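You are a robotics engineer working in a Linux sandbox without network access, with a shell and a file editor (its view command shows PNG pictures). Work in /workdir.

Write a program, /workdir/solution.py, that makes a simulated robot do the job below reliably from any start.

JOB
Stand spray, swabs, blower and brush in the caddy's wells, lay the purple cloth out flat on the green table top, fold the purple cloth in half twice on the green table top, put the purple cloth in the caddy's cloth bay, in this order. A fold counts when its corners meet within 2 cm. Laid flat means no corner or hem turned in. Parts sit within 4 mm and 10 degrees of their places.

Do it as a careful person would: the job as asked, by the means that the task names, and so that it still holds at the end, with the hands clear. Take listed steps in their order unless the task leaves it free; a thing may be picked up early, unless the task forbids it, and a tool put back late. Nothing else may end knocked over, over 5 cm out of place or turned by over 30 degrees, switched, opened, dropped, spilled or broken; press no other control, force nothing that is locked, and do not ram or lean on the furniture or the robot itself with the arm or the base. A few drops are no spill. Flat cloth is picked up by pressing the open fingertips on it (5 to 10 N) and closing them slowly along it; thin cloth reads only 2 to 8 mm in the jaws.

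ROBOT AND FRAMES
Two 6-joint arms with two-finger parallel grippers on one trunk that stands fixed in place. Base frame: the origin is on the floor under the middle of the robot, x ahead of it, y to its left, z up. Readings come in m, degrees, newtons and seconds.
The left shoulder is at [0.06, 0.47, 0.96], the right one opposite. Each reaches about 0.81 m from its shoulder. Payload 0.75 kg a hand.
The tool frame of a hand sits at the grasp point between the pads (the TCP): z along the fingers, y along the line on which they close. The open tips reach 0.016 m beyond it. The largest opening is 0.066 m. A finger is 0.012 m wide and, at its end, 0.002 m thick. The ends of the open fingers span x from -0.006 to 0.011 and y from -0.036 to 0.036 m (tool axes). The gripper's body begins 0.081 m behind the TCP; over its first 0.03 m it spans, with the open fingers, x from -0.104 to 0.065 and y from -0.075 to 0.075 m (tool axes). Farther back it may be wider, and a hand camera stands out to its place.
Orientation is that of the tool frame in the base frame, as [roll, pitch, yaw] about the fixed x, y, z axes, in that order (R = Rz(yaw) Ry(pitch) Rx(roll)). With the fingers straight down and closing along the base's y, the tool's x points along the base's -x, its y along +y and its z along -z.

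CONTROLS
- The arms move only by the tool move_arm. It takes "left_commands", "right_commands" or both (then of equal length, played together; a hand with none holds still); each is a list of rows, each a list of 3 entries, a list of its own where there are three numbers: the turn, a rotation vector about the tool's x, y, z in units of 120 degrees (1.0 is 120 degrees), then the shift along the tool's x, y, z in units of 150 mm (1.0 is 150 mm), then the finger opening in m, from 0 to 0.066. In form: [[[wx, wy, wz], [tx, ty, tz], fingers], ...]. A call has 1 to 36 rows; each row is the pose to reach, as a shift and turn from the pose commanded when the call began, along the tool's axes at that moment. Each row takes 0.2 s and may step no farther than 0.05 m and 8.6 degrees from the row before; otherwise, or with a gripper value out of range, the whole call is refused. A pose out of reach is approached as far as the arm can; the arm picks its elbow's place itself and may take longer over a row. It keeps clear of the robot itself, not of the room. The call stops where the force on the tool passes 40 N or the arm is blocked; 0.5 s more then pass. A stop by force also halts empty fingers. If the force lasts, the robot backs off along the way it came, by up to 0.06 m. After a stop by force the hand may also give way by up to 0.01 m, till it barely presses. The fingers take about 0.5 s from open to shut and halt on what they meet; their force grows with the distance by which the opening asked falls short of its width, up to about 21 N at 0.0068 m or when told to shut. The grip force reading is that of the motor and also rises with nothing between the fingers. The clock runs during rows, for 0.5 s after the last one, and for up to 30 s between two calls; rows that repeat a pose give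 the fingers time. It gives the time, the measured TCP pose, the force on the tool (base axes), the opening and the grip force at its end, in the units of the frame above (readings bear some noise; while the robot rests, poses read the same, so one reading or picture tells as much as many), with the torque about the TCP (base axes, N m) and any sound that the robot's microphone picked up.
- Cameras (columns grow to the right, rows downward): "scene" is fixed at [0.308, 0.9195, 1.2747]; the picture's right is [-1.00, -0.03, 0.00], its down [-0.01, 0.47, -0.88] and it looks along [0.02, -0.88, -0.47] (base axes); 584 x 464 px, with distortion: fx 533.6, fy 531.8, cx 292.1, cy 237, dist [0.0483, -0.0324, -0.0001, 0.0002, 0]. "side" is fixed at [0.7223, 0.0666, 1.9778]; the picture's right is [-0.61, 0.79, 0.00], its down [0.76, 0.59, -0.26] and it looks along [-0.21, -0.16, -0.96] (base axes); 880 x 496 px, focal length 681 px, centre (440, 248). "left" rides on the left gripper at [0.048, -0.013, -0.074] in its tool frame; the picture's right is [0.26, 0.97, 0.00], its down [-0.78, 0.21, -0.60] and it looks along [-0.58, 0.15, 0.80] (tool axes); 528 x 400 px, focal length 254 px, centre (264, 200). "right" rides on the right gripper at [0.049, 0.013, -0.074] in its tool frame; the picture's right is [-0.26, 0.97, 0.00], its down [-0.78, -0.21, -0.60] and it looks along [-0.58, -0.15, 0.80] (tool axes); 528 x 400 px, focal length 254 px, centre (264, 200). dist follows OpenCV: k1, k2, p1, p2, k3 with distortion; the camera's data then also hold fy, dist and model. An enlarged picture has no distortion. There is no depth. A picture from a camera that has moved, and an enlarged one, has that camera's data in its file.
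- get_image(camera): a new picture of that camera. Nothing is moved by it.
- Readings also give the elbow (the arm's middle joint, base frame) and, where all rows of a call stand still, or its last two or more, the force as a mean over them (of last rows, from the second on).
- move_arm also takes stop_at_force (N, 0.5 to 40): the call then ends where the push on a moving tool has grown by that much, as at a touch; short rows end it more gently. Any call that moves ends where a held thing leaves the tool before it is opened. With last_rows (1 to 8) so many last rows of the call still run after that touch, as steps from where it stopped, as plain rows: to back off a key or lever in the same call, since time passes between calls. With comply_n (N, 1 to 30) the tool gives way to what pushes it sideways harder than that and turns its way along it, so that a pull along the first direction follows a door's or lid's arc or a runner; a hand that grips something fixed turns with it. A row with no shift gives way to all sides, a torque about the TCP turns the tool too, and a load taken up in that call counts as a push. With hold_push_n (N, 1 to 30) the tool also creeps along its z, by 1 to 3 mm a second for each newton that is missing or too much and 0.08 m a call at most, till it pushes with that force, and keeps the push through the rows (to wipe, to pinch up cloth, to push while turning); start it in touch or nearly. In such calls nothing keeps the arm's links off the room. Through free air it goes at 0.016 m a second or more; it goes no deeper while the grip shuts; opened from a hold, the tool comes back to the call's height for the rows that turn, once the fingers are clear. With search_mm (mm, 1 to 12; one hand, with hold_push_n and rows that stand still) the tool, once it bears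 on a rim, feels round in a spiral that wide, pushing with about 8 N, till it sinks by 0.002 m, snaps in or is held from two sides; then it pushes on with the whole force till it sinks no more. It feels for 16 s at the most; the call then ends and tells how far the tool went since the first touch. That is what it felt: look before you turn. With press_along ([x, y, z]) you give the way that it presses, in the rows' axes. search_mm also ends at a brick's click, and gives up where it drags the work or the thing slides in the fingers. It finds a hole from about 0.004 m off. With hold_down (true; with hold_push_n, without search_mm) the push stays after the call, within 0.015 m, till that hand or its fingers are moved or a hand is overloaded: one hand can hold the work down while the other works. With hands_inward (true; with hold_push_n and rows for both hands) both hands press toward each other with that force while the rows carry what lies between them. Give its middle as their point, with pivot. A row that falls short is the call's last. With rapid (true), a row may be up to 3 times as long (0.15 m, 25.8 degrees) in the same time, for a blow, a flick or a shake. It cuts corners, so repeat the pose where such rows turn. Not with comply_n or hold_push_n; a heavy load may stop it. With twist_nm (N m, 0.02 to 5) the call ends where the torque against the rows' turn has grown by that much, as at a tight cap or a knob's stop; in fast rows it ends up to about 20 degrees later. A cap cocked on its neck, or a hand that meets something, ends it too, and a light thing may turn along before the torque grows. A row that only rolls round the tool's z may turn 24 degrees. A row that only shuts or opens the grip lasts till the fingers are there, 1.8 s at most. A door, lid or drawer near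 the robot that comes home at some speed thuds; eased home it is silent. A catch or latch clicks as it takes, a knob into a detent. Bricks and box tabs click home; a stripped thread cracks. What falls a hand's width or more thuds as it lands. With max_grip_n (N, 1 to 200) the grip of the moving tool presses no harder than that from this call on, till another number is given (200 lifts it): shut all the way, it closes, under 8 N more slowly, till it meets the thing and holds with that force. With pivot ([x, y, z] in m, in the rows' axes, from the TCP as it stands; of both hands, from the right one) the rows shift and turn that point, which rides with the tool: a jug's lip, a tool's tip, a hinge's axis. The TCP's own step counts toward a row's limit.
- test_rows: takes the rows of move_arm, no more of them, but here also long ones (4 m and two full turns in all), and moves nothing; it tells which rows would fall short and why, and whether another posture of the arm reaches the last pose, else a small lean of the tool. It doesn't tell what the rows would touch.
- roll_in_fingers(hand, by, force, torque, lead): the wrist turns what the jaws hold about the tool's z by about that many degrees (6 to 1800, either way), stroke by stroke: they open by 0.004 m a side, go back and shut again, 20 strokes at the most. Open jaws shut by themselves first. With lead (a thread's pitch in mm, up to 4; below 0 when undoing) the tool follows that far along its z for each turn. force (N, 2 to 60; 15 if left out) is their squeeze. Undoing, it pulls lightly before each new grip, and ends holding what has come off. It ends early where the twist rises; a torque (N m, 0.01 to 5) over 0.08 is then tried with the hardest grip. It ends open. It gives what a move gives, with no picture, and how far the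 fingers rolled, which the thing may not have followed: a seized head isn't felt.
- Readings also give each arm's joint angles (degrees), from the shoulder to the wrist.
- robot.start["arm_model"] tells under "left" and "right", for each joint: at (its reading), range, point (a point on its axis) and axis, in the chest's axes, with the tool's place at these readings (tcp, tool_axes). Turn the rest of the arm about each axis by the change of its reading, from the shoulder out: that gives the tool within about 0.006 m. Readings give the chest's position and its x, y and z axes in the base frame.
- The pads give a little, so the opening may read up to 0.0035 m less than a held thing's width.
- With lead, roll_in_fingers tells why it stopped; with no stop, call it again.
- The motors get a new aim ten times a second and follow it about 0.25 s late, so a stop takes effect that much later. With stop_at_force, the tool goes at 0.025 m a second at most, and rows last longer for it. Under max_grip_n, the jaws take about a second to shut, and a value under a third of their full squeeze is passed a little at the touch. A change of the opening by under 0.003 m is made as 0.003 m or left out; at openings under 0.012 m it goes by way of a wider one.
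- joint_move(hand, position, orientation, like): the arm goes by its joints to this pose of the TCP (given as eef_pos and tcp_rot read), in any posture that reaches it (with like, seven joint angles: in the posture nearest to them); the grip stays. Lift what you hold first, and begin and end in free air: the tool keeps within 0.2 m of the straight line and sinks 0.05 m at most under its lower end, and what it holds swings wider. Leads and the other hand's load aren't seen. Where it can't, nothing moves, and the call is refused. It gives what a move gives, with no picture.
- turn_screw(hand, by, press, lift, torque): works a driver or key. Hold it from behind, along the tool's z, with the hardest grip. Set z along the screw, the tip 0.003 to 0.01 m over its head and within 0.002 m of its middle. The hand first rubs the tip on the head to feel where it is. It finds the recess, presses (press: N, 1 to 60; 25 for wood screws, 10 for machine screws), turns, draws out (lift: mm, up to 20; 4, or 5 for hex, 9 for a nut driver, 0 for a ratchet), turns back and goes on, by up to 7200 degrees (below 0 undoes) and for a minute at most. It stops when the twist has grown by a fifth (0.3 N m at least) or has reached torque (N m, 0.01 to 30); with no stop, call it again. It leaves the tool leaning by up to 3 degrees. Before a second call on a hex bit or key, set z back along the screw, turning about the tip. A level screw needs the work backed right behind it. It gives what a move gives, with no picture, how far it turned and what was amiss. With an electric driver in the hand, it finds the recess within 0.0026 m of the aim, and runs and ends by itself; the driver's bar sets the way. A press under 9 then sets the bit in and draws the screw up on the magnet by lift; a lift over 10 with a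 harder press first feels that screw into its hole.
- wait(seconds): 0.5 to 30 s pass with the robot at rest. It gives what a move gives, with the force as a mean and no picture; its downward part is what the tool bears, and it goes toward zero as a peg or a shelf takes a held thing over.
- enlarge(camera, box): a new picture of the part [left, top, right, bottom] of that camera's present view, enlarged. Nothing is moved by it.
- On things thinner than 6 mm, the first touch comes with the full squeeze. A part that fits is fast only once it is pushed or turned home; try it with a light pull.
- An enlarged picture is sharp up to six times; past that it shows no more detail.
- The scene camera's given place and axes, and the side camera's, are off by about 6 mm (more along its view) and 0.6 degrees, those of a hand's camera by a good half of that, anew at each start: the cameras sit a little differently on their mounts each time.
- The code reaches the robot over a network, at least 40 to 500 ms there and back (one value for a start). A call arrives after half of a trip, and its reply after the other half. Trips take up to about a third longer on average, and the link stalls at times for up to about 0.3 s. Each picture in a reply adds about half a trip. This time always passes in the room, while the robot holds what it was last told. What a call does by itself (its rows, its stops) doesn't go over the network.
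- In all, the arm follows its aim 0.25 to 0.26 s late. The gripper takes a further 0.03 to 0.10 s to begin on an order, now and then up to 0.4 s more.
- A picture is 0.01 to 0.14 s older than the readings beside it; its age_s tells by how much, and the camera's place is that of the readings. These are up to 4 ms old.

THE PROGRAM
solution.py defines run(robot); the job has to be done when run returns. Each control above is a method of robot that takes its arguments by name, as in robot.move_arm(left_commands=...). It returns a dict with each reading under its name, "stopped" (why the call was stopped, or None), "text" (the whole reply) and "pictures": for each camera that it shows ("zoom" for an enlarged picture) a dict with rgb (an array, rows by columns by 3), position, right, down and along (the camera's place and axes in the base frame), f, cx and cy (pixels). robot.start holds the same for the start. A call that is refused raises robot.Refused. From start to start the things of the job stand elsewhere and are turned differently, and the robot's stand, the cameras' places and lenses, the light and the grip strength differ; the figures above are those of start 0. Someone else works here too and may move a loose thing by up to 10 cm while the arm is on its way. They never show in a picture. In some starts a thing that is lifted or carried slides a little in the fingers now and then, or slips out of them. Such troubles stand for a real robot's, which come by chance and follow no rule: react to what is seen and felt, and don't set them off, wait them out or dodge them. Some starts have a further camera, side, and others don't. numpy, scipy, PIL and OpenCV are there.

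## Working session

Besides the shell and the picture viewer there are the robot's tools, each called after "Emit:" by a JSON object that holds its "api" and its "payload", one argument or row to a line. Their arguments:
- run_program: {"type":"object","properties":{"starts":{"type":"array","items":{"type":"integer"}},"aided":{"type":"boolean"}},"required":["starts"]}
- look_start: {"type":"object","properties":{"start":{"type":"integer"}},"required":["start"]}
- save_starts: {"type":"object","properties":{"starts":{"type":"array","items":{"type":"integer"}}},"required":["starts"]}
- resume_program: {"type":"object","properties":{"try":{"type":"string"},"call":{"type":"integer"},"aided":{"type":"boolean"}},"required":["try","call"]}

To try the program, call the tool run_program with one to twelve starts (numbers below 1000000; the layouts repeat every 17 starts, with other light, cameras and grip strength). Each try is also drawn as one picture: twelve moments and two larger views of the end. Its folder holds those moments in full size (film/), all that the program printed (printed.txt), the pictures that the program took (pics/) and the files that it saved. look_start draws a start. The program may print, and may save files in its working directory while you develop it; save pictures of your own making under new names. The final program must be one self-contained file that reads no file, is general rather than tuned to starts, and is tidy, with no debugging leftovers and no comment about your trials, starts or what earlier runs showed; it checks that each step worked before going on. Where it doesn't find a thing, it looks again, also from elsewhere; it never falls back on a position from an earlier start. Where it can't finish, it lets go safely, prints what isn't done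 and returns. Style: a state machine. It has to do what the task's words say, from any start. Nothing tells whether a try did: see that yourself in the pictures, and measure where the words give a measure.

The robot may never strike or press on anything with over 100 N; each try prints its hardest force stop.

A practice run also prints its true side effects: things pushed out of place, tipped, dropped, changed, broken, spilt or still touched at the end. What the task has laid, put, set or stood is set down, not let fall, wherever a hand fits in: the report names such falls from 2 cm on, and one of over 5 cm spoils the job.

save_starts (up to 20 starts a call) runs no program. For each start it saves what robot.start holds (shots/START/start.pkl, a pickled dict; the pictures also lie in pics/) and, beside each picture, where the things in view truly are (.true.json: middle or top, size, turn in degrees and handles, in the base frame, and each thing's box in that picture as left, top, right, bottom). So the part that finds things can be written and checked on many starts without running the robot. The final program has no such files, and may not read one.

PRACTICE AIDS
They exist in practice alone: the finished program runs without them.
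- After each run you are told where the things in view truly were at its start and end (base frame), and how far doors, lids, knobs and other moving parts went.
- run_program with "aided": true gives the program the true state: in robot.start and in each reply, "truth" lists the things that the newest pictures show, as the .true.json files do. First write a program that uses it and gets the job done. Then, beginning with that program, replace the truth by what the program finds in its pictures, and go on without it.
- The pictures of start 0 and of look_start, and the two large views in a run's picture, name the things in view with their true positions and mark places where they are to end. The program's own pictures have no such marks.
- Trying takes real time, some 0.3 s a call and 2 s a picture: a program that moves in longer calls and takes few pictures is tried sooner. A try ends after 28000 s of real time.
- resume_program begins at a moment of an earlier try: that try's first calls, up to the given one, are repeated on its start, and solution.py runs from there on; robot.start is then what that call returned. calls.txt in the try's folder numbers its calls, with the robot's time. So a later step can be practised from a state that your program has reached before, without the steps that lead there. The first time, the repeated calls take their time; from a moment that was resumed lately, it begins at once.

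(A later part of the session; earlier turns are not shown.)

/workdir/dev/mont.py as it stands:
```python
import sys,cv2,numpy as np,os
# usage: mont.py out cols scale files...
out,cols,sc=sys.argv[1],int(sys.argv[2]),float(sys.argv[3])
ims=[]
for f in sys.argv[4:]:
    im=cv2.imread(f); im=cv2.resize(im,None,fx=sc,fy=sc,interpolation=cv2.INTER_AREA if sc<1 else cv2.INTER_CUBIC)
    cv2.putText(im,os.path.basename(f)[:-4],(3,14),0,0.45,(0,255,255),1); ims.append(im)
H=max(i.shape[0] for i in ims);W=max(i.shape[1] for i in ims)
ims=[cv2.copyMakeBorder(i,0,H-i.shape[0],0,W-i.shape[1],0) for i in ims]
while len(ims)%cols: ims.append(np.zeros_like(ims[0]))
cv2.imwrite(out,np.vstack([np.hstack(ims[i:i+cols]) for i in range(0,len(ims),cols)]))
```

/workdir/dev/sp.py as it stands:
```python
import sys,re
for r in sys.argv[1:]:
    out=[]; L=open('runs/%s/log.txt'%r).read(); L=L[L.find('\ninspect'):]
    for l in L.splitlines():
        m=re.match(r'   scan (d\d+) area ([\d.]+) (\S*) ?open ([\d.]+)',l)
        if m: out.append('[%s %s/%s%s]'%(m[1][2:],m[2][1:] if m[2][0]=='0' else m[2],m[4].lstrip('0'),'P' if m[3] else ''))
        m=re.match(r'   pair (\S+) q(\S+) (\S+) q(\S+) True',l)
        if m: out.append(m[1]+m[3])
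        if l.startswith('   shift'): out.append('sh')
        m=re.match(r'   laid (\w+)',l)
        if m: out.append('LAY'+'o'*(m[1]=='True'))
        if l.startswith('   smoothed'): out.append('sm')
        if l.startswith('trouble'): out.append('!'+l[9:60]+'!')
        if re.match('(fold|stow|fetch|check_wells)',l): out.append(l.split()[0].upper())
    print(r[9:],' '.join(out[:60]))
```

```bash
cd /workdir && python dev/sp.py $(cd runs; ls -d 093_start*)
```

```text
17 [00 .24/.25] sh [01 .26/.27] #3+1#2+0 LAY [05 .89/.86] sh [06 .90/.88] #0+3#3+6 LAY [10 .92/.9] sh [11 .92/.9] sh [12 .92/.89] sm [13 .92/.89P] #1+2#0+1 LAY [17 1.00/.97] FOLD [21 .51/.5] FOLD [25 .32/.32] sh [26 .36/.36] sh [27 .38/.38] #0+3#2+3 LAY [31 .73/.71] sh [32 .73/.72] #1+3#0+5
18 [00 .23/.24] sh [01 .24/.25] #3+5#2+3 LAY [05 .90/.87] #0+4#3+9 LAY [09 1.00/.96] sm [10 1.00/.96] #1+3#0+3 LAY [14 1.01/.97] sm [15 1.00/.96] #2+4#1+3 LAY [19 1.01/.98] FOLD [23 .51/.5] FOLD [27 .26/.26] STOW [31 .27/.26] FETCH [32 .28/.29] sh [33 .32/.33] #2+50#0+76 LAY [37 .46/.46] sh
19 [00 .17/.19] sh [01 .18/.21] #3+22#2+6 LAY [05 .80/.78] sh [06 .80/.78] sh [07 .81/.8] #0+6#1+8 LAYo [11 .85/.81] sh [12 .85/.82] #3+7#0+59 LAY [16 .87/.84] sh [17 .87/.85] #2+6#3+4 LAY [21 .97/.94] sm [22 .96/.93] sh [23 .97/.95] #1+5#2+7 LAY [27 .98/.95] sh [28 .99/.96] [29 1.00/.96] #0+6#1+38 LAY [33 .96/.95] sm [34 .98/.95] sh [35 .99/.96] #3+8#0+11 LAY [39 1.00/.96P] FOLD !a hand got no proper hold of the cloth!
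20 
21 [00 .19/.21] sh [01 .19/.21] #3+3#2+7 LAY [05 .95/.92] sh [06 .96/.93] sm [07 .96/.93] #0+8#3+7 LAY [11 1.01/.98] sm [12 1.01/.98] sh [13 1.00/.98] FOLD [17 .51/.5] FOLD [21 .32/.31] sh [22 .32/.33] sh [23 .33/.33] #0+140#3+45 LAY [27 .54/.54] sh [28 .59/.61] #0+6#1+14 LAY [32 .88/.85] sh [33 .89/.86] #3+7#0+8 LAY [37 1.00/.99] FOLD [41 .52/.51] FOLD
22 [00 .20/.22] sh [01 .23/.24] #0+6#3+59 LAYo [05 .32/.34] sh [06 .47/.48] sh [07 .58/.57] sh [08 .56/.55] #0+44#1+140 LAYo [12 .56/.56] sh [13 .58/.56] #3+22#0+83 LAYo [17 .69/.67] #2+6#3+30 LAY [21 .88/.85] sh [22 .90/.88] sm [23 .90/.88] #1+6#2+5 LAY [27 .99/.96] sm [28 .99/.96] FOLD [32 .51/.5] #1+133#3+120 LAY [36 .46/.47] sh [37 .47/.47] sh [38 .47/.47] #1+146#3+109
23 [00 .20/.21] sh [01 .22/.24] #0+1#3+70 LAYo [05 .60/.59] #1+3#0+7 LAY [09 .98/.95] sm sm [10 .97/.94] sm [11 .97/.93] #2+1#1+3 LAY [15 .97/.95] sm sm sm [16 .96/.94] #3+3#2+20 LAY [20 .99/.96] FOLD [24 .51/.5] FOLD [28 .26/.26] sh [29 .26/.27] #3+50#0+128 LAYo [33 .64/.63] sh [34 .71/.69] sh [35 .69/.67] sh [36 .71/.69] #3+2#2+84
25 [00 .23/.27] sh [01 .26/.28] #0+6#3+58 !the right hand got no hold of the cloth! !the cloth is not to be seen! !the cloth is not to be seen! !the cloth is not to be seen! !the cloth is not to be seen! !the cloth is not to be seen! !the cloth is not to be seen! !the cloth is not to be seen! !the cloth is not to be seen! !the cloth is not to be seen! !the cloth is not to be seen! !the cloth is not to be seen! !the cloth is not to be seen! !the cloth is not to be seen! !the cloth is not to be seen! !the cloth is not to be seen! !the cloth is not to be seen! !the cloth is not to be seen! !the cloth is not to be seen! !the cloth is not to be seen! !the cloth is not to be seen! !the cloth is not to be seen! !the cloth is not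 to be seen! !the cloth is not to be seen! !the cloth is not to be seen! !the cloth is not to be seen!
27 [00 .17/.19] sh [01 .19/.21] #3+3#2+2 LAY [05 .90/.86] #0+1#3+60 LAY [09 .82/.79] #1+1#0+24 LAY [13 .96/.93] sm sm [14 .95/.91] sh [15 .97/.93] sm [16 .97/.93] sm [17 .96/.92] #2+1#1+22 LAY [21 .96/.92] sm [22 .95/.92] #3+2#2+1 LAY [26 1.01/.97] FOLD [30 .52/.5] FOLD [34 .28/.27] sh [35 .29/.29] #3+59#0+6 LAYo
29 [00 .22/.24] sh [01 .25/.26] #0+7#3+34 LAYo [05 .46/.48] sh [06 .70/.69] sh [07 .78/.76] #1+10#0+32 [08 .22/.23] sh [09 .23/.25] sh [10 .29/.3] sh [11 .27/.27] #1+87#3+110 LAY [15 .42/.43] #2+9#1+27 LAY [19 .80/.78] sh [20 .82/.79] #3+8#2+10 !the cloth was not carried to the end (it slipped ou! [21 .28/.28] sh [22 .36/.37] #1+31#3+8 LAY [26 .83/.79] #1+9#0+38 LAY [30 .92/.89] sm [31 .94/.9] #2+9#1+6
30 [00 .20/.22] sh [01 .23/.24] #0+1#2+32 LAYo [05 .64/.63] sh [06 .69/.67] sh [07 .82/.8] #1+2#0+1 LAY [11 .98/.96] FOLD [15 .50/.49] FOLD [19 .28/.28] sh [20 .29/.3] #1+52#3+0 LAYo [24 .32/.34] sh [25 .52/.53] sh [26 .63/.62] sh [27 .64/.62] sh [28 .64/.62] sh [29 .66/.65] #1+4#0+94 LAYo [33 .80/.79] sh [34 .85/.83] #2+10#1+2 LAY [38 .99/.96] FOLD
31 [00 .25/.26] sh [01 .29/.3] #0+4#3+85 LAY [05 .71/.7] #1+4#0+3 LAY [09 .88/.85] sm sm sm [10 .88/.85] #2+19#1+26 LAY [14 .93/.9] #3+12#2+39 LAY [18 .96/.93] sh [19 .99/.96] FOLD [23 .51/.49] FOLD [27 .24/.24] STOW [31 .24/.24] CHECK_WELLS FETCH [32 .23/.24] sh [33 .28/.28] #3+95#2+1
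```

```bash
cd /workdir && for r in 17 18 19 21 22 23 27 30 31; do echo "== $r"; awk '/^(fold|stow)/{p=1} /^(spread|fetch)/{if(p)print; p=0} p' runs/093_start$r/log.txt | grep -v "snap\|level\|sure" | cut -c1-190; done | head -230
```

```text
== 17
fold  call 346 t 784.5 real 31.8
   ridge (array([ 1.6, -3.2,  7.1]), 'yaw -84 lean 37 slope 0.004', array([-9.2,  8.5, 10. ])) (array([-0. ,  1. ,  2.5]), 'yaw -83 lean 2 slope -0.004', array([-7.3, -1.9,  8.3]))
       pressed [-156  152 -158  155] w [0.0378, 0.038]
       gathered [-143  144 -143  143] w [0.0144, 0.0146]
       shut [-143  143 -142  144] w [0.0016, 0.0016]
   widths [0.0016, 0.0016]
inspect  call 382 t 852.6 real 36.8
   scan d021 area 0.51  open 0.5 [[677, -137, 6], [368, -164, 1], [364, -169, 1], [676, -150, 1]]
     sheet [157, 315, 154, 317] fill 1.01 lacks [5, -1, -2, 5] raised [1, 1, 2, 1] at [365, -170] pairs [6, 14, 308, 310, 313, 315]
fold  call 391 t 878.6 real 37.3
   ridge (array([ 3.2, -1.5,  7.5]), 'yaw -87 lean 37 slope -0.004', array([-7.9,  5.3,  8. ])) (array([1.1, 0.2, 2.8]), 'yaw -87 lean 2 slope -0.004', array([-7.1, -4.8,  8.2]))
       pressed [-160 -155  153  154] w [0.0376, 0.0378]
       gathered [-149 -156  140  146] w [0.0152, 0.0148]
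       shut [-146 -157  142  150] w [0.0016, 0.0016]
   widths [0.0016, 0.0016]
inspect  call 431 t 959.8 real 45.3
   scan d025 area 0.32  open 0.32 [[609, -14, 7], [482, -29, 1], [515, -182, 1], [551, -157, 1]]
     sheet [198, 188, 154, 213] fill 0.90 lacks [13, 21, 1, 17] raised [8, 6, 3, 1] at [387, -166] pairs [44, 128, 146, 154, 157, 192]
spread  call 441 t 989.4 real 45.8
== 18
fold  call 374 t 728.9 real 30.5
   ridge (array([ 0.6, -1.2,  6.6]), 'yaw -77 lean 30 slope 0.004', array([-6.7,  7.2, 10.2])) (array([1.3, 0.1, 4.7]), 'yaw -77 lean 2 slope 0.003', array([-4.7, -1.1,  6.1]))
       pressed [-157  156 -158  149] w [0.0381, 0.0381]
       gathered [-145  143 -148  140] w [0.015, 0.015]
       shut [-143  143 -144  139] w [0.0018, 0.0018]
   widths [0.0018, 0.0018]
inspect  call 408 t 785.4 real 34.4
   scan d023 area 0.51  open 0.5 [[615, -204, 1], [617, -193, 4], [305, -211, 1], [310, -214, 1]]
     sheet [154, 320, 156, 312] fill 1.01 lacks [5, 0, 2, 5] raised [1, 2, 1, 1] at [309, -218] pairs [6, 12, 305, 308, 310, 312]
fold  call 417 t 808.5 real 34.8
   ridge (array([-0.7, -2.9,  8. ]), 'yaw -89 lean 37 slope 0.008', array([-7.2,  7.1,  9.8])) (array([ 1. , -0.1,  4.2]), 'yaw -88 lean 2 slope 0.001', array([-6.2, -5.1,  9. ]))
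       pressed [-161 -156  148  152] w [0.0381, 0.0378]
       gathered [-150 -147  135  139] w [0.0133, 0.014]
       shut [-142 -139  141  144] w [0.0018, 0.0021]
   widths [0.0018, 0.0021]
inspect  call 451 t 865.0 real 41.1
   scan d027 area 0.26  open 0.26 [[487, -203, 1], [497, -185, 7], [489, -202, 1], [482, -188, 0]]
     sheet [154, 158, 159, 155] fill 1.01 lacks [6, -3, 4, 2] raised [4, 1, 2, 3] at [341, -210] pairs [2, 16, 16, 17, 20, 21]
stow  call 460 t 884.8 real 41.5
   ridge (array([ 0.8, -3.3,  5.9]), 'yaw -90 lean 30 slope 0.063', array([-2.3,  3.9,  7.9])) (array([-2.9, -0.1,  4.1]), 'yaw -89 lean 11 slope 0.042', array([-3.8, -4.6,  6. ]))
       pressed [136 142 144 151] w [0.05, 0.0508]
       gathered [117 125 124 135] w [0.0171, 0.0171]
       shut [123 131 130 140] w [0.0021, 0.0035]
   widths [0.0021, 0.0035]
check_bay  call 498 t 955.8 real 48.4
   scan d031 area 0.27  open 0.26 [[580, 0, 6], [581, 36, 8], [575, -15, 5], [570, -3, 5]]
     sheet [182, 154, 150, 155] fill 1.00 lacks [8, 3, 3, 2] raised [3, 1, 4, 0] at [428, -6] pairs [10, 13, 16, 36, 41, 51]
   beyond bay -0.0097 [ 0.4982  0.141  -0.0003]
fetch  call 506 t 970.0 real 48.7
== 19
fold  call 633 t 1215.5 real 57.6
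   ridge (array([-0.3, -0.3,  5.2]), 'yaw -87 lean 30 slope 0.026', array([-5.6,  4.5,  7.3])) (array([-0.9,  0.4,  1.7]), 'yaw -86 lean 2 slope 0.001', array([-6.2, -1.9, 10.1]))
       pressed [-161  149 -164  152] w [0.0375, 0.0378]
       gathered [-151  157 -152  137] w [0.014, 0.0135]
       shut [-153  156 -146  141] w [0.0, 0.0019]
trouble: a hand got no proper hold of the cloth
recover  call 665 t 1262.9 real 60.0
END TIMEUP
== 21
fold  call 313 t 564.8 real 21.1
   ridge (array([ 3. , -1.3,  6.3]), 'yaw -87 lean 37 slope 0.007', array([-6.4,  6.8, 10. ])) (array([-0.4, -0.6,  0.7]), 'yaw -86 lean 2 slope -0.002', array([-7. , -0.8, 11.3]))
       pressed [-156  148 -161  153] w [0.0379, 0.0379]
       gathered [-148  140 -150  140] w [0.0144, 0.0144]
       shut [-142  141 -144  142] w [0.0017, 0.0019]
   widths [0.0017, 0.0017]
inspect  call 348 t 615.2 real 25.3
   scan d017 area 0.51  open 0.5 [[317, -148, 1], [323, -153, 2], [634, -153, 1], [627, -150, 1]]
     sheet [319, 157, 317, 151] fill 1.01 lacks [-1, 1, 7, 1] raised [4, 3, 4, 1] at [319, -153] pairs [8, 8, 304, 310, 311, 317]
fold  call 357 t 637.2 real 25.6
   ridge (array([ 0.7, -2.5,  5.7]), 'yaw -91 lean 30 slope 0.001', array([-8.6,  8.9,  8.7])) (array([-0. ,  0.4,  3. ]), 'yaw -90 lean 10 slope 0.001', array([-3.7, -2.9,  9.5]))
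       pressed [-161 -155  148  154] w [0.0379, 0.0379]
       gathered [-153 -143  142  144] w [0.0127, 0.0134]
       shut [-154 -140  147  146] w [0.0017, 0.0017]
   widths [0.0017, 0.0017]
inspect  call 393 t 686.7 real 30.3
   scan d021 area 0.32  open 0.31 [[443, -56, 1], [480, -144, 3], [492, -161, 1], [542, -14, 1]]
     sheet [175, 164, 153, 200] fill 1.04 lacks [9, 9, 2, -2] raised [14, 3, 1, 1] at [337, -147] pairs [21, 96, 108, 116, 144, 155]
spread  call 403 t 712.9 real 30.8
fold  call 574 t 1110.3 real 53.5
   ridge (array([1.1, 0.8, 4.5]), 'yaw -90 lean 20 slope -0.002', array([-10.2,   9.9,   9.8])) (array([-0.3,  1.4,  1. ]), 'yaw -90 lean 2 slope -0.007', array([-6.4, -1.6, 10.2]))
       pressed [-165  151 -156  147] w [0.0379, 0.0379]
       gathered [-154  138 -146  136] w [0.013, 0.0134]
       shut [-145  139 -140  140] w [0.0019, 0.0017]
   widths [0.0019, 0.0017]
inspect  call 612 t 1172.9 real 57.8
   scan d041 area 0.52  open 0.51 [[624, -134, 1], [625, -154, 6], [314, -163, 1], [316, -139, 1]]
     sheet [159, 320, 159, 315] fill 1.00 lacks [4, 4, 9, 2] raised [2, 7, 4, 5] at [320, -154] pairs [21, 24, 308, 310, 311, 311]
fold  call 620 t 1187.6 real 58.1
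   ridge (array([ 0.1, -1.5,  5.8]), 'yaw -90 lean 30 slope -0.005', array([-7.9,  7.6, 10.1])) (array([1.6, 0.4, 2.8]), 'yaw -89 lean 10 slope -0.001', array([-7.2, -4. , 11.3]))
       pressed [-166 -163  145  145] w [0.0379, 0.0374]
       gathered [-154 -158  137  134] w [0.0139, 0.013]
END TIMEUP
== 22
fold  call 469 t 920.1 real 44.2
   ridge (array([ 2.9, -0.8,  6.8]), 'yaw -93 lean 30 slope -0.001', array([-7.9,  6.5,  8.1])) (array([-2.3, -0.5, -0.8]), 'yaw -92 lean 2 slope -0.016', array([-5.3, -0.9, 12.5]))
       pressed [-167  146 -157  152] w [0.0374, 0.0377]
       gathered [-157  135 -145  140] w [0.0135, 0.0135]
       shut [-156  130 -149  134] w [0.0018, 0.0018]
   widths [0.0018, 0.0018]
inspect  call 508 t 977.0 real 48.5
   scan d032 area 0.51  open 0.5 [[318, -183, 1], [317, -145, 1], [621, -122, 3], [617, -121, 5]]
     sheet [138, 322, 173, 308] fill 1.00 lacks [1, -1, 0, 5] raised [2, 3, 1, 6] at [327, -185] pairs [5, 38, 301, 305, 305, 309]
spread  call 517 t 999.7 real 48.9
== 23
fold  call 397 t 756.5 real 36.9
   ridge (array([ 1.3, -0.6,  4.7]), 'yaw -91 lean 30 slope -0.005', array([-9.1, 11.2,  8.6])) (array([-3.2, -0.1,  1.7]), 'yaw -91 lean 2 slope 0.004', array([-4.3, -1. , 10.4]))
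       pressed [-154  153 -146  158] w [0.0377, 0.0376]
       gathered [-143  143 -134  147] w [0.0155, 0.0136]
       shut [-143  140 -133  141] w [0.0017, 0.0019]
   widths [0.0017, 0.0019]
inspect  call 435 t 817.0 real 41.0
   scan d024 area 0.51  open 0.5 [[278, -216, 1], [584, -194, 1], [584, -187, 7], [275, -207, 1]]
     sheet [156, 315, 154, 312] fill 1.00 lacks [5, 0, 0, 5] raised [3, 1, 2, 2] at [274, -216] pairs [9, 9, 307, 307, 309, 310]
fold  call 443 t 832.7 real 41.3
   ridge (array([0.1, 3.4, 4.9]), 'yaw -88 lean 30 slope -0.005', array([-6.1,  7.1, 10. ])) (array([-0.7,  3.4,  3.2]), 'yaw -87 lean 10 slope 0.002', array([-2.6, -1.5,  8.1]))
       pressed [-154 -151  155  156] w [0.0381, 0.0381]
       gathered [-146 -142  142  144] w [0.0129, 0.0138]
       shut [-147 -141  144  147] w [0.0019, 0.0017]
   widths [0.0019, 0.0017]
inspect  call 481 t 888.6 real 46.2
   scan d028 area 0.26  open 0.26 [[463, -200, 2], [481, -189, 2], [456, -130, 1], [443, -82, 1]]
     sheet [169, 168, 158, 145] fill 0.99 lacks [6, 15, 8, 0] raised [2, 4, 8, 2] at [332, -217] pairs [21, 51, 64, 70, 114, 121]
spread  call 490 t 907.5 real 46.5
== 27
fold  call 455 t 889.6 real 40.7
   ridge (array([ 1.2, -0.6,  5.5]), 'yaw -80 lean 30 slope 0.004', array([-7. ,  7.1,  9.5])) (array([-2. ,  0. ,  1.7]), 'yaw -80 lean 2 slope -0.001', array([-5.8, -3. ,  8.3]))
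       pressed [-155  155 -148  156] w [0.038, 0.0377]
       gathered [-144  145 -137  149] w [0.0135, 0.0138]
       shut [-144  143 -130  147] w [0.0018, 0.0018]
   widths [0.0018, 0.0018]
inspect  call 491 t 944.8 real 44.6
   scan d030 area 0.52  open 0.5 [[308, -171, 1], [617, -150, 1], [607, -157, 1], [296, -164, 2]]
     sheet [152, 320, 155, 321] fill 1.01 lacks [6, 2, 2, 4] raised [2, 2, 2, 1] at [296, -172] pairs [12, 15, 298, 309, 311, 321]
fold  call 500 t 967.9 real 45.0
   ridge (array([ 3. , -0.6,  5.8]), 'yaw -91 lean 30 slope 0.003', array([-6.8,  6.1,  7.9])) (array([-0.3,  0.6,  2.6]), 'yaw -90 lean 10 slope 0.005', array([-3.7, -3.2,  9.5]))
       pressed [-160 -147  151  161] w [0.0375, 0.0375]
       gathered [-152 -135  145  152] w [0.0138, 0.0138]
       shut [-151 -131  149  153] w [0.0018, 0.0018]
   widths [0.0015, 0.0018]
inspect  call 535 t 1021.8 real 50.2
   scan d034 area 0.28  open 0.27 [[469, -160, 10], [460, -122, 1], [460, -70, 1], [412, -36, 4]]
     sheet [182, 173, 161, 156] fill 0.96 lacks [16, 22, 1, 4] raised [5, 3, 7, 2] at [333, -171] pairs [40, 52, 59, 91, 99, 137]
spread  call 544 t 1041.3 real 50.5
== 30
fold  call 278 t 507.3 real 18.7
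   ridge (array([ 0. , -3.8,  7.6]), 'yaw -84 lean 37 slope 0.018', array([-4.1,  3.9,  9.2])) (array([-1.4, -0.5,  1.2]), 'yaw -83 lean 2 slope -0.006', array([-7.4, -2.7, 11. ]))
       pressed [-157  154 -156  155] w [0.0378, 0.0375]
       gathered [-147  146 -144  145] w [0.013, 0.0151]
       shut [-144  143 -145  142] w [0.0016, 0.0016]
   widths [0.0016, 0.0016]
inspect  call 318 t 567.5 real 24.1
   scan d015 area 0.50  open 0.49 [[668, -133, 1], [359, -161, 1], [376, -164, 2], [666, -143, 4]]
     sheet [155, 315, 152, 306] fill 1.01 lacks [2, 0, 1, 4] raised [1, 3, 1, 2] at [364, -167] pairs [11, 17, 291, 294, 308, 310]
fold  call 327 t 590.6 real 24.5
   ridge (array([ 1.1, -1. ,  7. ]), 'yaw -87 lean 30 slope 0.001', array([-7.7,  6.4,  8.9])) (array([1.9, 1.7, 3.5]), 'yaw -86 lean 20 slope 0.001', array([-5.5, -2.3, 10.2]))
       pressed [-160 -142  148  151] w [0.0375, 0.0378]
       gathered [-149 -132  136  141] w [0.014, 0.0138]
       shut [-150 -127  140  145] w [0.0022, 0.0016]
   widths [0.0022, 0.0016]
inspect  call 364 t 653.6 real 31.2
   scan d019 area 0.28  open 0.28 [[529, -75, 1], [513, -28, 1], [496, -139, 15], [546, -148, 1]]
     sheet [185, 157, 158, 173] fill 0.95 lacks [20, 13, 2, 1] raised [3, 14, 3, 2] at [397, -163] pairs [50, 53, 73, 75, 113, 124]
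spread  call 374 t 680.2 real 31.7
fold  call 571 t 1152.8 real 56.5
   ridge (array([-0. , -1.2,  6.8]), 'yaw -78 lean 30 slope 0.002', array([-6.7,  6.3,  9.5])) (array([0.1, 1.4, 1.1]), 'yaw -77 lean 2 slope -0.002', array([-7. , -2.5,  9.7]))
       pressed [-153  138 -160  151] w [0.0378, 0.0375]
       gathered [-142  131 -150  141] w [0.0146, 0.0149]
       shut [-144  126 -148  141] w [0.0019, 0.0016]
   widths [0.0019, 0.0016]
inspect  call 609 t 1212.7 real 59.9
END TIMEUP
== 31
fold  call 362 t 669.3 real 32.4
   ridge (array([0.7, 1.4, 3.8]), 'yaw -84 lean 10 slope 0.006', array([-6.3,  9.4, 10.1])) (array([-0.6,  0.3,  1.4]), 'yaw -84 lean 2 slope -0.004', array([-4.5, -3.5,  9. ]))
       pressed [-160  147 -156  149] w [0.0378, 0.0378]
       gathered [-148  136 -146  142] w [0.0143, 0.0139]
       shut [-144  138 -143  142] w [0.0019, 0.0019]
   widths [0.0019, 0.0019]
inspect  call 397 t 727.3 real 36.7
   scan d023 area 0.51  open 0.49 [[275, -174, 19], [581, -167, 1], [585, -162, 1], [273, -173, 2]]
     sheet [154, 318, 154, 312] fill 1.01 lacks [3, -2, 0, 2] raised [2, 2, 1, 1] at [276, -173] pairs [6, 17, 307, 308, 311, 312]
fold  call 406 t 750.2 real 37.1
   ridge (array([ 2.4, -4.1,  6.4]), 'yaw -89 lean 30 slope 0.005', array([-5.1,  6.4,  9.1])) (array([0.9, 0.5, 2.9]), 'yaw -88 lean 10 slope 0.002', array([-3.7, -3.3,  9.7]))
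       pressed [-160 -158  149  153] w [0.0381, 0.0378]
       gathered [-147 -146  136  140] w [0.0152, 0.0161]
       shut [-142 -140  134  139] w [0.0019, 0.0019]
   widths [0.0019, 0.0019]
inspect  call 442 t 806.0 real 42.4
   scan d027 area 0.24  open 0.24 [[461, -150, 1], [474, -148, 1], [483, -146, 1], [473, -138, 1]]
     sheet [158, 145, 153, 156] fill 1.00 lacks [3, 2, 4, 6] raised [2, 1, 9, 9] at [332, -165] pairs [9, 10, 13, 13, 16, 23]
stow  call 451 t 824.8 real 42.8
   ridge (array([1. , 0.4, 5.3]), 'yaw -89 lean 30 slope 0.040', array([-1.8,  3.2,  7.4])) (array([-1. ,  0.4,  2.8]), 'yaw -87 lean 11 slope 0.025', array([-4.3, -4.4,  8.3]))
       pressed [125 135 137 146] w [0.0496, 0.0499]
       gathered [107 118 121 130] w [0.0155, 0.0164]
       shut [109 119 113 119] w [0.0037, 0.0031]
   widths [0.0034, 0.0031]
check_bay  call 491 t 890.2 real 50.4
   scan d031 area 0.24  open 0.24 [[437, 49, 5], [466, 43, 10], [474, 43, 6], [443, 74, 4]]
     sheet [155, 158, 153, 146] fill 1.01 lacks [3, 5, 5, 3] raised [3, 2, 3, 6] at [328, 33] pairs [9, 26, 30, 37, 40, 45]
   beyond bay -0.0111 [ 0.4028  0.1851 -0.0087]
check_wells  call 499 t 903.5 real 50.7
   seated? 0.18 [9.6 6.3 1. ] 0.0 true [ -1  -1 -18] 0
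   seated? 0.28 [-0.4 -1.3  0.7] 0.0 true [ -1  -1 -18] 0
   seated? 0.46 [ 0.8 -0.1 -0.2] 0.0 true [  0  -1 -18] 0
   seated? 0.32 [-0.7  3.6 -5.1] 0.0 true [ -2  -1 -18] 0
   seated? 0.11 [-1.9  0.2  2.1] 0.0 true [ -1  -1 -18] 0
   seated? 0.08 [-2.4 -1.   2.5] 0.0 true [ -1  -1 -18] 0
   seated? 0.34 [-0.2  0.1 -0.6] 0.0 true [ -1  -1 -18] 0
next_thing  call 507 t 917.0 real 51.0
FINISHED
fetch  call 507 t 917.0 real 51.0
```

```bash
cd /workdir && for r in $(ls -d runs/0[5-9]*_start11 runs/08[5-9]* runs/09[0-2]* | sort -u); do f=$r/printed.txt; [ -f $r/log.txt ] && f=$r/log.txt; if grep -q "pressed \[\|widths" $f 2>/dev/null; then echo "== $r"; grep -E "pressed \[|gathered|shut|widths|pairs|^var|^==|^--" $f | cut -c1-170 | head -14; fi; done | tail -190
```

```text
== runs/051_start11
     sheet [313, 313, 305, 311] fill 1.01 lacks [2, 0, 1, 6] raised [0, 1, 0, 1] at [313, -317] pairs [302, 309, 312, 313, 428, 446]
   widths [0.0016, 0.0022]
     sheet [151, 317, 156, 317] fill 1.01 lacks [2, -2, 0, 0] raised [1, 4, 2, 1] at [311, -165] pairs [4, 13, 305, 307, 318, 321]
   widths [0.0031, 0.0033]
     sheet [152, 156, 163, 155] fill 1.01 lacks [5, 1, 3, 4] raised [3, 1, 4, 4] at [300, -154] pairs [2, 2, 3, 47, 47, 48]
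   widths [0.003, 0.0029]
     sheet [156, 151, 157, 172] fill 1.01 lacks [3, 6, 3, 5] raised [2, 3, 4, 1] at [425, 48] pairs [8, 10, 10, 15, 19, 22]
== runs/056_start11
     sheet [151, 317, 156, 317] fill 1.01 lacks [2, -1, 0, 0] raised [1, 2, 2, 1] at [310, -165] pairs [4, 13, 305, 307, 318, 321]
   widths [0.0018, 0.0019]
     sheet [177, 219, 227, 170] fill 0.91 lacks [2, 19, 46, 4] raised [2, 4, 1, 1] at [339, -177] pairs [47, 56, 118, 152, 162, 189]
== runs/061_start11
     sheet [151, 317, 156, 317] fill 1.01 lacks [2, -1, 0, 0] raised [1, 2, 2, 1] at [310, -165] pairs [4, 13, 305, 307, 318, 321]
   widths [0.0026, 0.0023]
     sheet [152, 164, 172, 158] fill 1.00 lacks [6, 9, 9, 3] raised [5, 2, 1, 4] at [288, -154] pairs [7, 17, 18, 19, 20, 23]
== runs/063_start11
     sheet [152, 316, 155, 317] fill 1.01 lacks [2, -1, 0, 1] raised [1, 2, 2, 2] at [311, -164] pairs [4, 13, 305, 307, 318, 321]
   widths [0.0026, 0.0026]
     sheet [157, 158, 161, 164] fill 1.01 lacks [1, 1, 5, 5] raised [4, 3, 2, 1] at [299, -165] pairs [2, 14, 16, 16, 17, 21]
== runs/064_start11
     sheet [151, 317, 156, 317] fill 1.01 lacks [2, -1, 0, 0] raised [1, 2, 2, 1] at [310, -165] pairs [4, 13, 305, 307, 318, 321]
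   widths [0.0025, 0.0026]
     sheet [160, 170, 157, 156] fill 1.01 lacks [3, 11, 2, 1] raised [2, 1, 1, 4] at [303, -159] pairs [4, 16, 18, 19, 27, 27]
   widths [0.0069, 0.0039]
     sheet [157, 154, 164, 164] fill 1.01 lacks [3, 2, 2, 9] raised [4, 6, 1, 1] at [438, 37] pairs [2, 7, 9, 13, 15, 16]
== runs/066_start11
     sheet [152, 316, 155, 317] fill 1.01 lacks [3, -1, 0, 1] raised [1, 2, 2, 2] at [311, -164] pairs [4, 13, 305, 307, 318, 321]
   widths [0.0025, 0.0025]
     sheet [157, 173, 172, 159] fill 0.99 lacks [4, 2, 14, 2] raised [6, 1, 2, 3] at [291, -164] pairs [4, 19, 21, 26, 44, 45]
== runs/068_start11
     sheet [152, 316, 155, 317] fill 1.01 lacks [2, -1, 0, 0] raised [1, 2, 2, 2] at [311, -164] pairs [4, 13, 305, 307, 318, 321]
     sheet [154, 159, 159, 152] fill 1.01 lacks [3, 2, 3, 5] raised [1, 4, 1, 4] at [365, -181] pairs [9, 10, 11, 31, 34, 40]
   widths [0.0025, 0.0032]
     sheet [154, 169, 165, 168] fill 1.00 lacks [4, 1, 9, 5] raised [3, 1, 1, 3] at [442, 19] pairs [13, 15, 15, 17, 21, 31]
== runs/069_start11
     sheet [152, 316, 155, 317] fill 1.01 lacks [2, -1, 0, 0] raised [1, 2, 2, 2] at [311, -164] pairs [4, 13, 305, 307, 318, 321]
     sheet [159, 159, 157, 155] fill 1.01 lacks [2, 3, 4, 3] raised [4, 1, 4, 1] at [357, -166] pairs [3, 13, 13, 15, 18, 20]
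   widths [0.0026, 0.0076]
     sheet [155, 175, 191, 174] fill 1.01 lacks [1, 4, 18, 8] raised [2, 6, 7, 2] at [409, 41] pairs [14, 48, 114, 121, 141, 145]
== runs/075_start11
     sheet [160, 159, 156, 155] fill 1.01 lacks [2, 3, 4, 3] raised [4, 1, 4, 1] at [358, -166] pairs [3, 13, 13, 15, 18, 20]
   widths [0.0027, 0.0029]
     sheet [167, 125, 153, 148] fill 1.00 lacks [15, 0, 1, 4] raised [2, 2, 2, 2] at [429, 49] pairs [6, 13, 17, 18, 19, 21]
== runs/080_start11
   shut w 0.0024 [ 463.7 -136.2    7.1] slope -0.020 [-5.3 -3.1  2.1] [[332, -174, 1], [577, -161, 1], [605, -152, 1], [318, -159, 1]]
   widths [0.0023, 0.0024]
== runs/082_start11
   widths [0.0029, 0.008]
== runs/083_start11
   widths [0.0083, 0.0027]
== runs/085_start11
   widths [0.0095, 0.0106]
== runs/089_start11
     sheet [151, 317, 156, 317] fill 1.01 lacks [2, -1, 0, 0] raised [1, 2, 2, 1] at [310, -165] pairs [4, 13, 305, 307, 318, 321]
       pressed [-167 -165  138  152] w [0.0428, 0.043]
       gathered [-151 -150  123  137] w [0.0154, 0.0162]
       shut [-151 -149  122  135] w [0.0021, 0.0089]
   widths [0.0021, 0.0089]
     sheet [185, 156, 153, 154] fill 1.00 lacks [8, 23, 2, 3] raised [4, 4, 1, 2] at [335, -159] pairs [23, 55, 58, 70, 97, 117]
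       pressed [125 149 135 147] w [0.0499, 0.0499]
       gathered [115 133 117 129] w [0.0172, 0.017]
       shut [107 137 122 132] w [0.0023, 0.0087]
   widths [0.0022, 0.0087]
     sheet [185, 154, 174, 148] fill 1.00 lacks [3, 12, 18, 2] raised [4, 12, 4, 2] at [423, 47] pairs [14, 28, 88, 95, 116, 122]
== runs/091_start11
 pressed [[517, -166, 2], [504, -168, 2], [518, -164, 1], [503, -167, 18]] P 23 real 3.4
 pressed [[518, -167, 9], [507, -168, 6], [512, -160, 8], [504, -166, 18]] P 17 real 4.2
```

```bash
cd /workdir && cat exp/var.py; cat exp/res.py exp/r1.py; ls -t exp | head -30; for i in 13 14 15 16 17 19; do echo "--- ctx$i"; awk '/def pinch_ridge/,/def span/' /tmp/src_ctx$i/f_cloth.py | grep -v DEV; grep -n "RIDGE = " /tmp/src_ctx$i/h_fold.py; done
```

```text
_full_run=run
def run(robot):
    k=int(abs(robot.start['pictures']['scene']['position'][0])*1e4)
    ClothHands.GAP=(.04,.032)[k%2]; Folder.BITE=(.03,.022)[k//2%2]
    print('VARIANT',ClothHands.GAP,Folder.BITE); _bi.print('V',ClothHands.GAP,Folder.BITE,end=' ')
    _full_run(robot)
# resumed job: FOLDS = folds done so far, STEPS = how many states to run
def dev_resume(robot,folds,steps):
    robot=Spy(robot); site=dev_site(robot); DEV.t0=_time.time(); DEV.trail=['inspect']
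    job=Job.__new__(Job); Job.__init__.__globals__['Site'],keep=(lambda rig:site),Site
    Job.__init__.__globals__['Rig'],keep2=(lambda r:None),Rig
    job.__init__(robot); Job.__init__.__globals__['Site']=keep; Job.__init__.__globals__['Rig']=keep2
    for n in SHAPES: site.things[n]=Thing(n,site.caddy.well(n,Caddy.FLOOR_Z)); job.stocker.seated.append(n)
    DEV.job=job; job.folds=folds; robot.get_image(camera='scene'); job.hands.middle=DEV.mine(site,DEV.truth['purple cloth']['centre'])[:2]
    def hook(job,state):
        DEV.trail.append(state.__name__)
        if len(DEV.trail)>steps+1: raise TimeUp()
        print(state.__name__,'call',DEV.calls,'real %.1f'%((_time.time()-DEV.t0)/60))
    DEV.state=hook
    try: job.run(job.inspect)
    except TimeUp: pass
def run(robot):
    print('clock',_time.strftime('%H:%M:%S')); dev_resume(robot,1,5); print('clock',_time.strftime('%H:%M:%S'))
full.py
q7.py
r1.py
T.py
q5.py
q6.py
q4.py
var.py
q3.py
q2.py
q1.py
q0.py
res.py
p7.py
p6.py
r2.py
p5.py
p4.py
p3.py
p2.py
p1.py
t1.py
r.py
common.py
s1.py
three.py
e14.py
i4.py
i3.py
i2.py
--- ctx13
    def pinch_ridge(self, poses, gap, within=0.002):
        """Both hands pinch at once, which raises a straight ridge between them. They shut just clear of the table."""
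        self.make_way()
        for hand, pose in zip(HANDS, poses):
            self.touch(hand, pose, gap, self.PUSH, within)
            self.even_out(hand, pose.R[2, 1], self.PUSH)
        self.gather(0.015)
        self.hover(*HANDS)
        self.rig.set_fingers(dict.fromkeys(HANDS, 0.0), rows=2)
        self.rise(0.02, *HANDS)
        if not all(map(self.holds, HANDS)):
            raise Trouble("a hand got no hold of the cloth")

    def span(self):
--- ctx14
    def pinch_ridge(self, poses, gap, within=0.002):
        """Both hands pinch at once, which raises a straight ridge between them. They shut just clear of the table."""
        self.make_way()
        self.approach("left", poses[0], gap)
        self.make_sure("left")
        for hand, pose in zip(HANDS, poses):
            self.touch(hand, pose, gap, self.PUSH, within)
            self.even_out(hand, pose.R[2, 1], self.PUSH)
        self.gather(0.015)
        self.hover(*HANDS)
        self.rig.set_fingers(dict.fromkeys(HANDS, 0.0), rows=2)
        self.rise(0.02, *HANDS)
        if not all(map(self.holds, HANDS)):
            raise Trouble("a hand got no hold of the cloth")

    def span(self):
--- ctx15
    def pinch_ridge(self, poses, gap, within=0.002):
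        """Both hands pinch at once, which raises a straight ridge between them. They shut just clear of the table."""
        self.make_way()
        self.approach("left", poses[0], gap)
        self.make_sure("left")
        for hand, pose in zip(HANDS, poses):
            self.touch(hand, pose, gap, self.PUSH, within)
            self.even_out(hand, pose.R[2, 1], self.PUSH)
        self.gather(0.015)
        self.hover(*HANDS)
        self.rig.set_fingers(dict.fromkeys(HANDS, 0.0), rows=2)
        self.rise(0.02, *HANDS)
        if not all(map(self.holds, HANDS)):
            raise Trouble("a hand got no hold of the cloth")

    def span(self):
--- ctx16
    def pinch_ridge(self, poses, gap, within=0.002, still=(0, 0)):
        """Both hands pinch at once, which raises a straight ridge between them. They shut just clear of the table."""
        self.make_way()
        self.approach("left", poses[0], gap)
        self.make_sure("left")
        for hand, pose in zip(HANDS, poses):
            self.touch(hand, pose, gap, self.PUSH, within)
            self.even_out(hand, pose.R[2, 1], self.PUSH)
        for width in np.linspace(gap, 0.017, round((gap - 0.017) / 0.014) + 1)[1:]:
            self.gather(width, still)
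        self.hover(*HANDS)
        for width in (0.011, 0.0):
            self.rig.set_fingers(dict.fromkeys(HANDS, width), rows=2 if width == 0 else 1)
        self.rise(0.02, *HANDS)
        if not all(map(self.holds, HANDS)):
            raise Trouble("a hand got no hold of the cloth")

    def span(self):
--- ctx17
    def pinch_ridge(self, poses, gap, within=0.002, still=(0, 0)):
        """Both hands pinch at once, which raises a straight ridge between them. They shut just clear of the table."""
        self.make_way()
        self.approach("left", poses[0], gap)
        self.make_sure("left")
        for hand, pose in zip(HANDS, poses):
            self.touch(hand, pose, gap, self.PUSH, within)
            self.even_out(hand, pose.R[2, 1], self.PUSH)
        for width in np.linspace(gap, 0.017, round((gap - 0.017) / 0.014) + 1)[1:]:
            self.gather(width, still)
        self.hover(*HANDS)
        for width in (0.011, 0.0):
            self.rig.set_fingers(dict.fromkeys(HANDS, width), rows=2 if width == 0 else 1)
        self.rise(0.02, *HANDS)
        if not all(map(self.holds, HANDS)):
            raise Trouble("a hand got no hold of the cloth")

    def span(self):
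--- ctx19
    def pinch_ridge(self, poses, gap, within=0.0015, still=(0, 0), push=PUSH):
        """Both hands pinch at once, which raises a straight ridge between them. They shut just clear of the table."""
        self.make_way()
        self.approach("left", poses[0], gap)
        self.make_sure("left")
        for hand, pose in zip(HANDS, poses):
            self.touch(hand, pose, gap, push, within)
        self.even_out(*HANDS)
        self.gather(0.017, still, push)
        self.hover(*HANDS)
        for width, rows in ((0.007, 3), (0.003, 1), (0.0, 1)):
            self.rig.set_fingers(dict.fromkeys(HANDS, width), rows)
        self.rise(0.02, *HANDS)
        if not all(map(self.holds, HANDS)):
            raise Trouble("a hand got no hold of the cloth")

    def span(self):
6:    RIDGE = 0.043       # the opening with which a ridge is pinched up
```

```bash
cd /workdir && python dev/mont.py /tmp/m.png 5 0.8 runs/093_start17/d02[1-5]* runs/093_start21/d01[7-9]* runs/093_start21/d02[01]* runs/093_start23/d02[4-8]* runs/093_start30/d01[5-9]* && ls runs/093_start17/d02[1-5]*
```

```text
runs/093_start17/d021_scan.png
runs/093_start17/d022_ridge.png
runs/093_start17/d023_up.png
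runs/093_start17/d024_down.png
runs/093_start17/d025_scan.png
```

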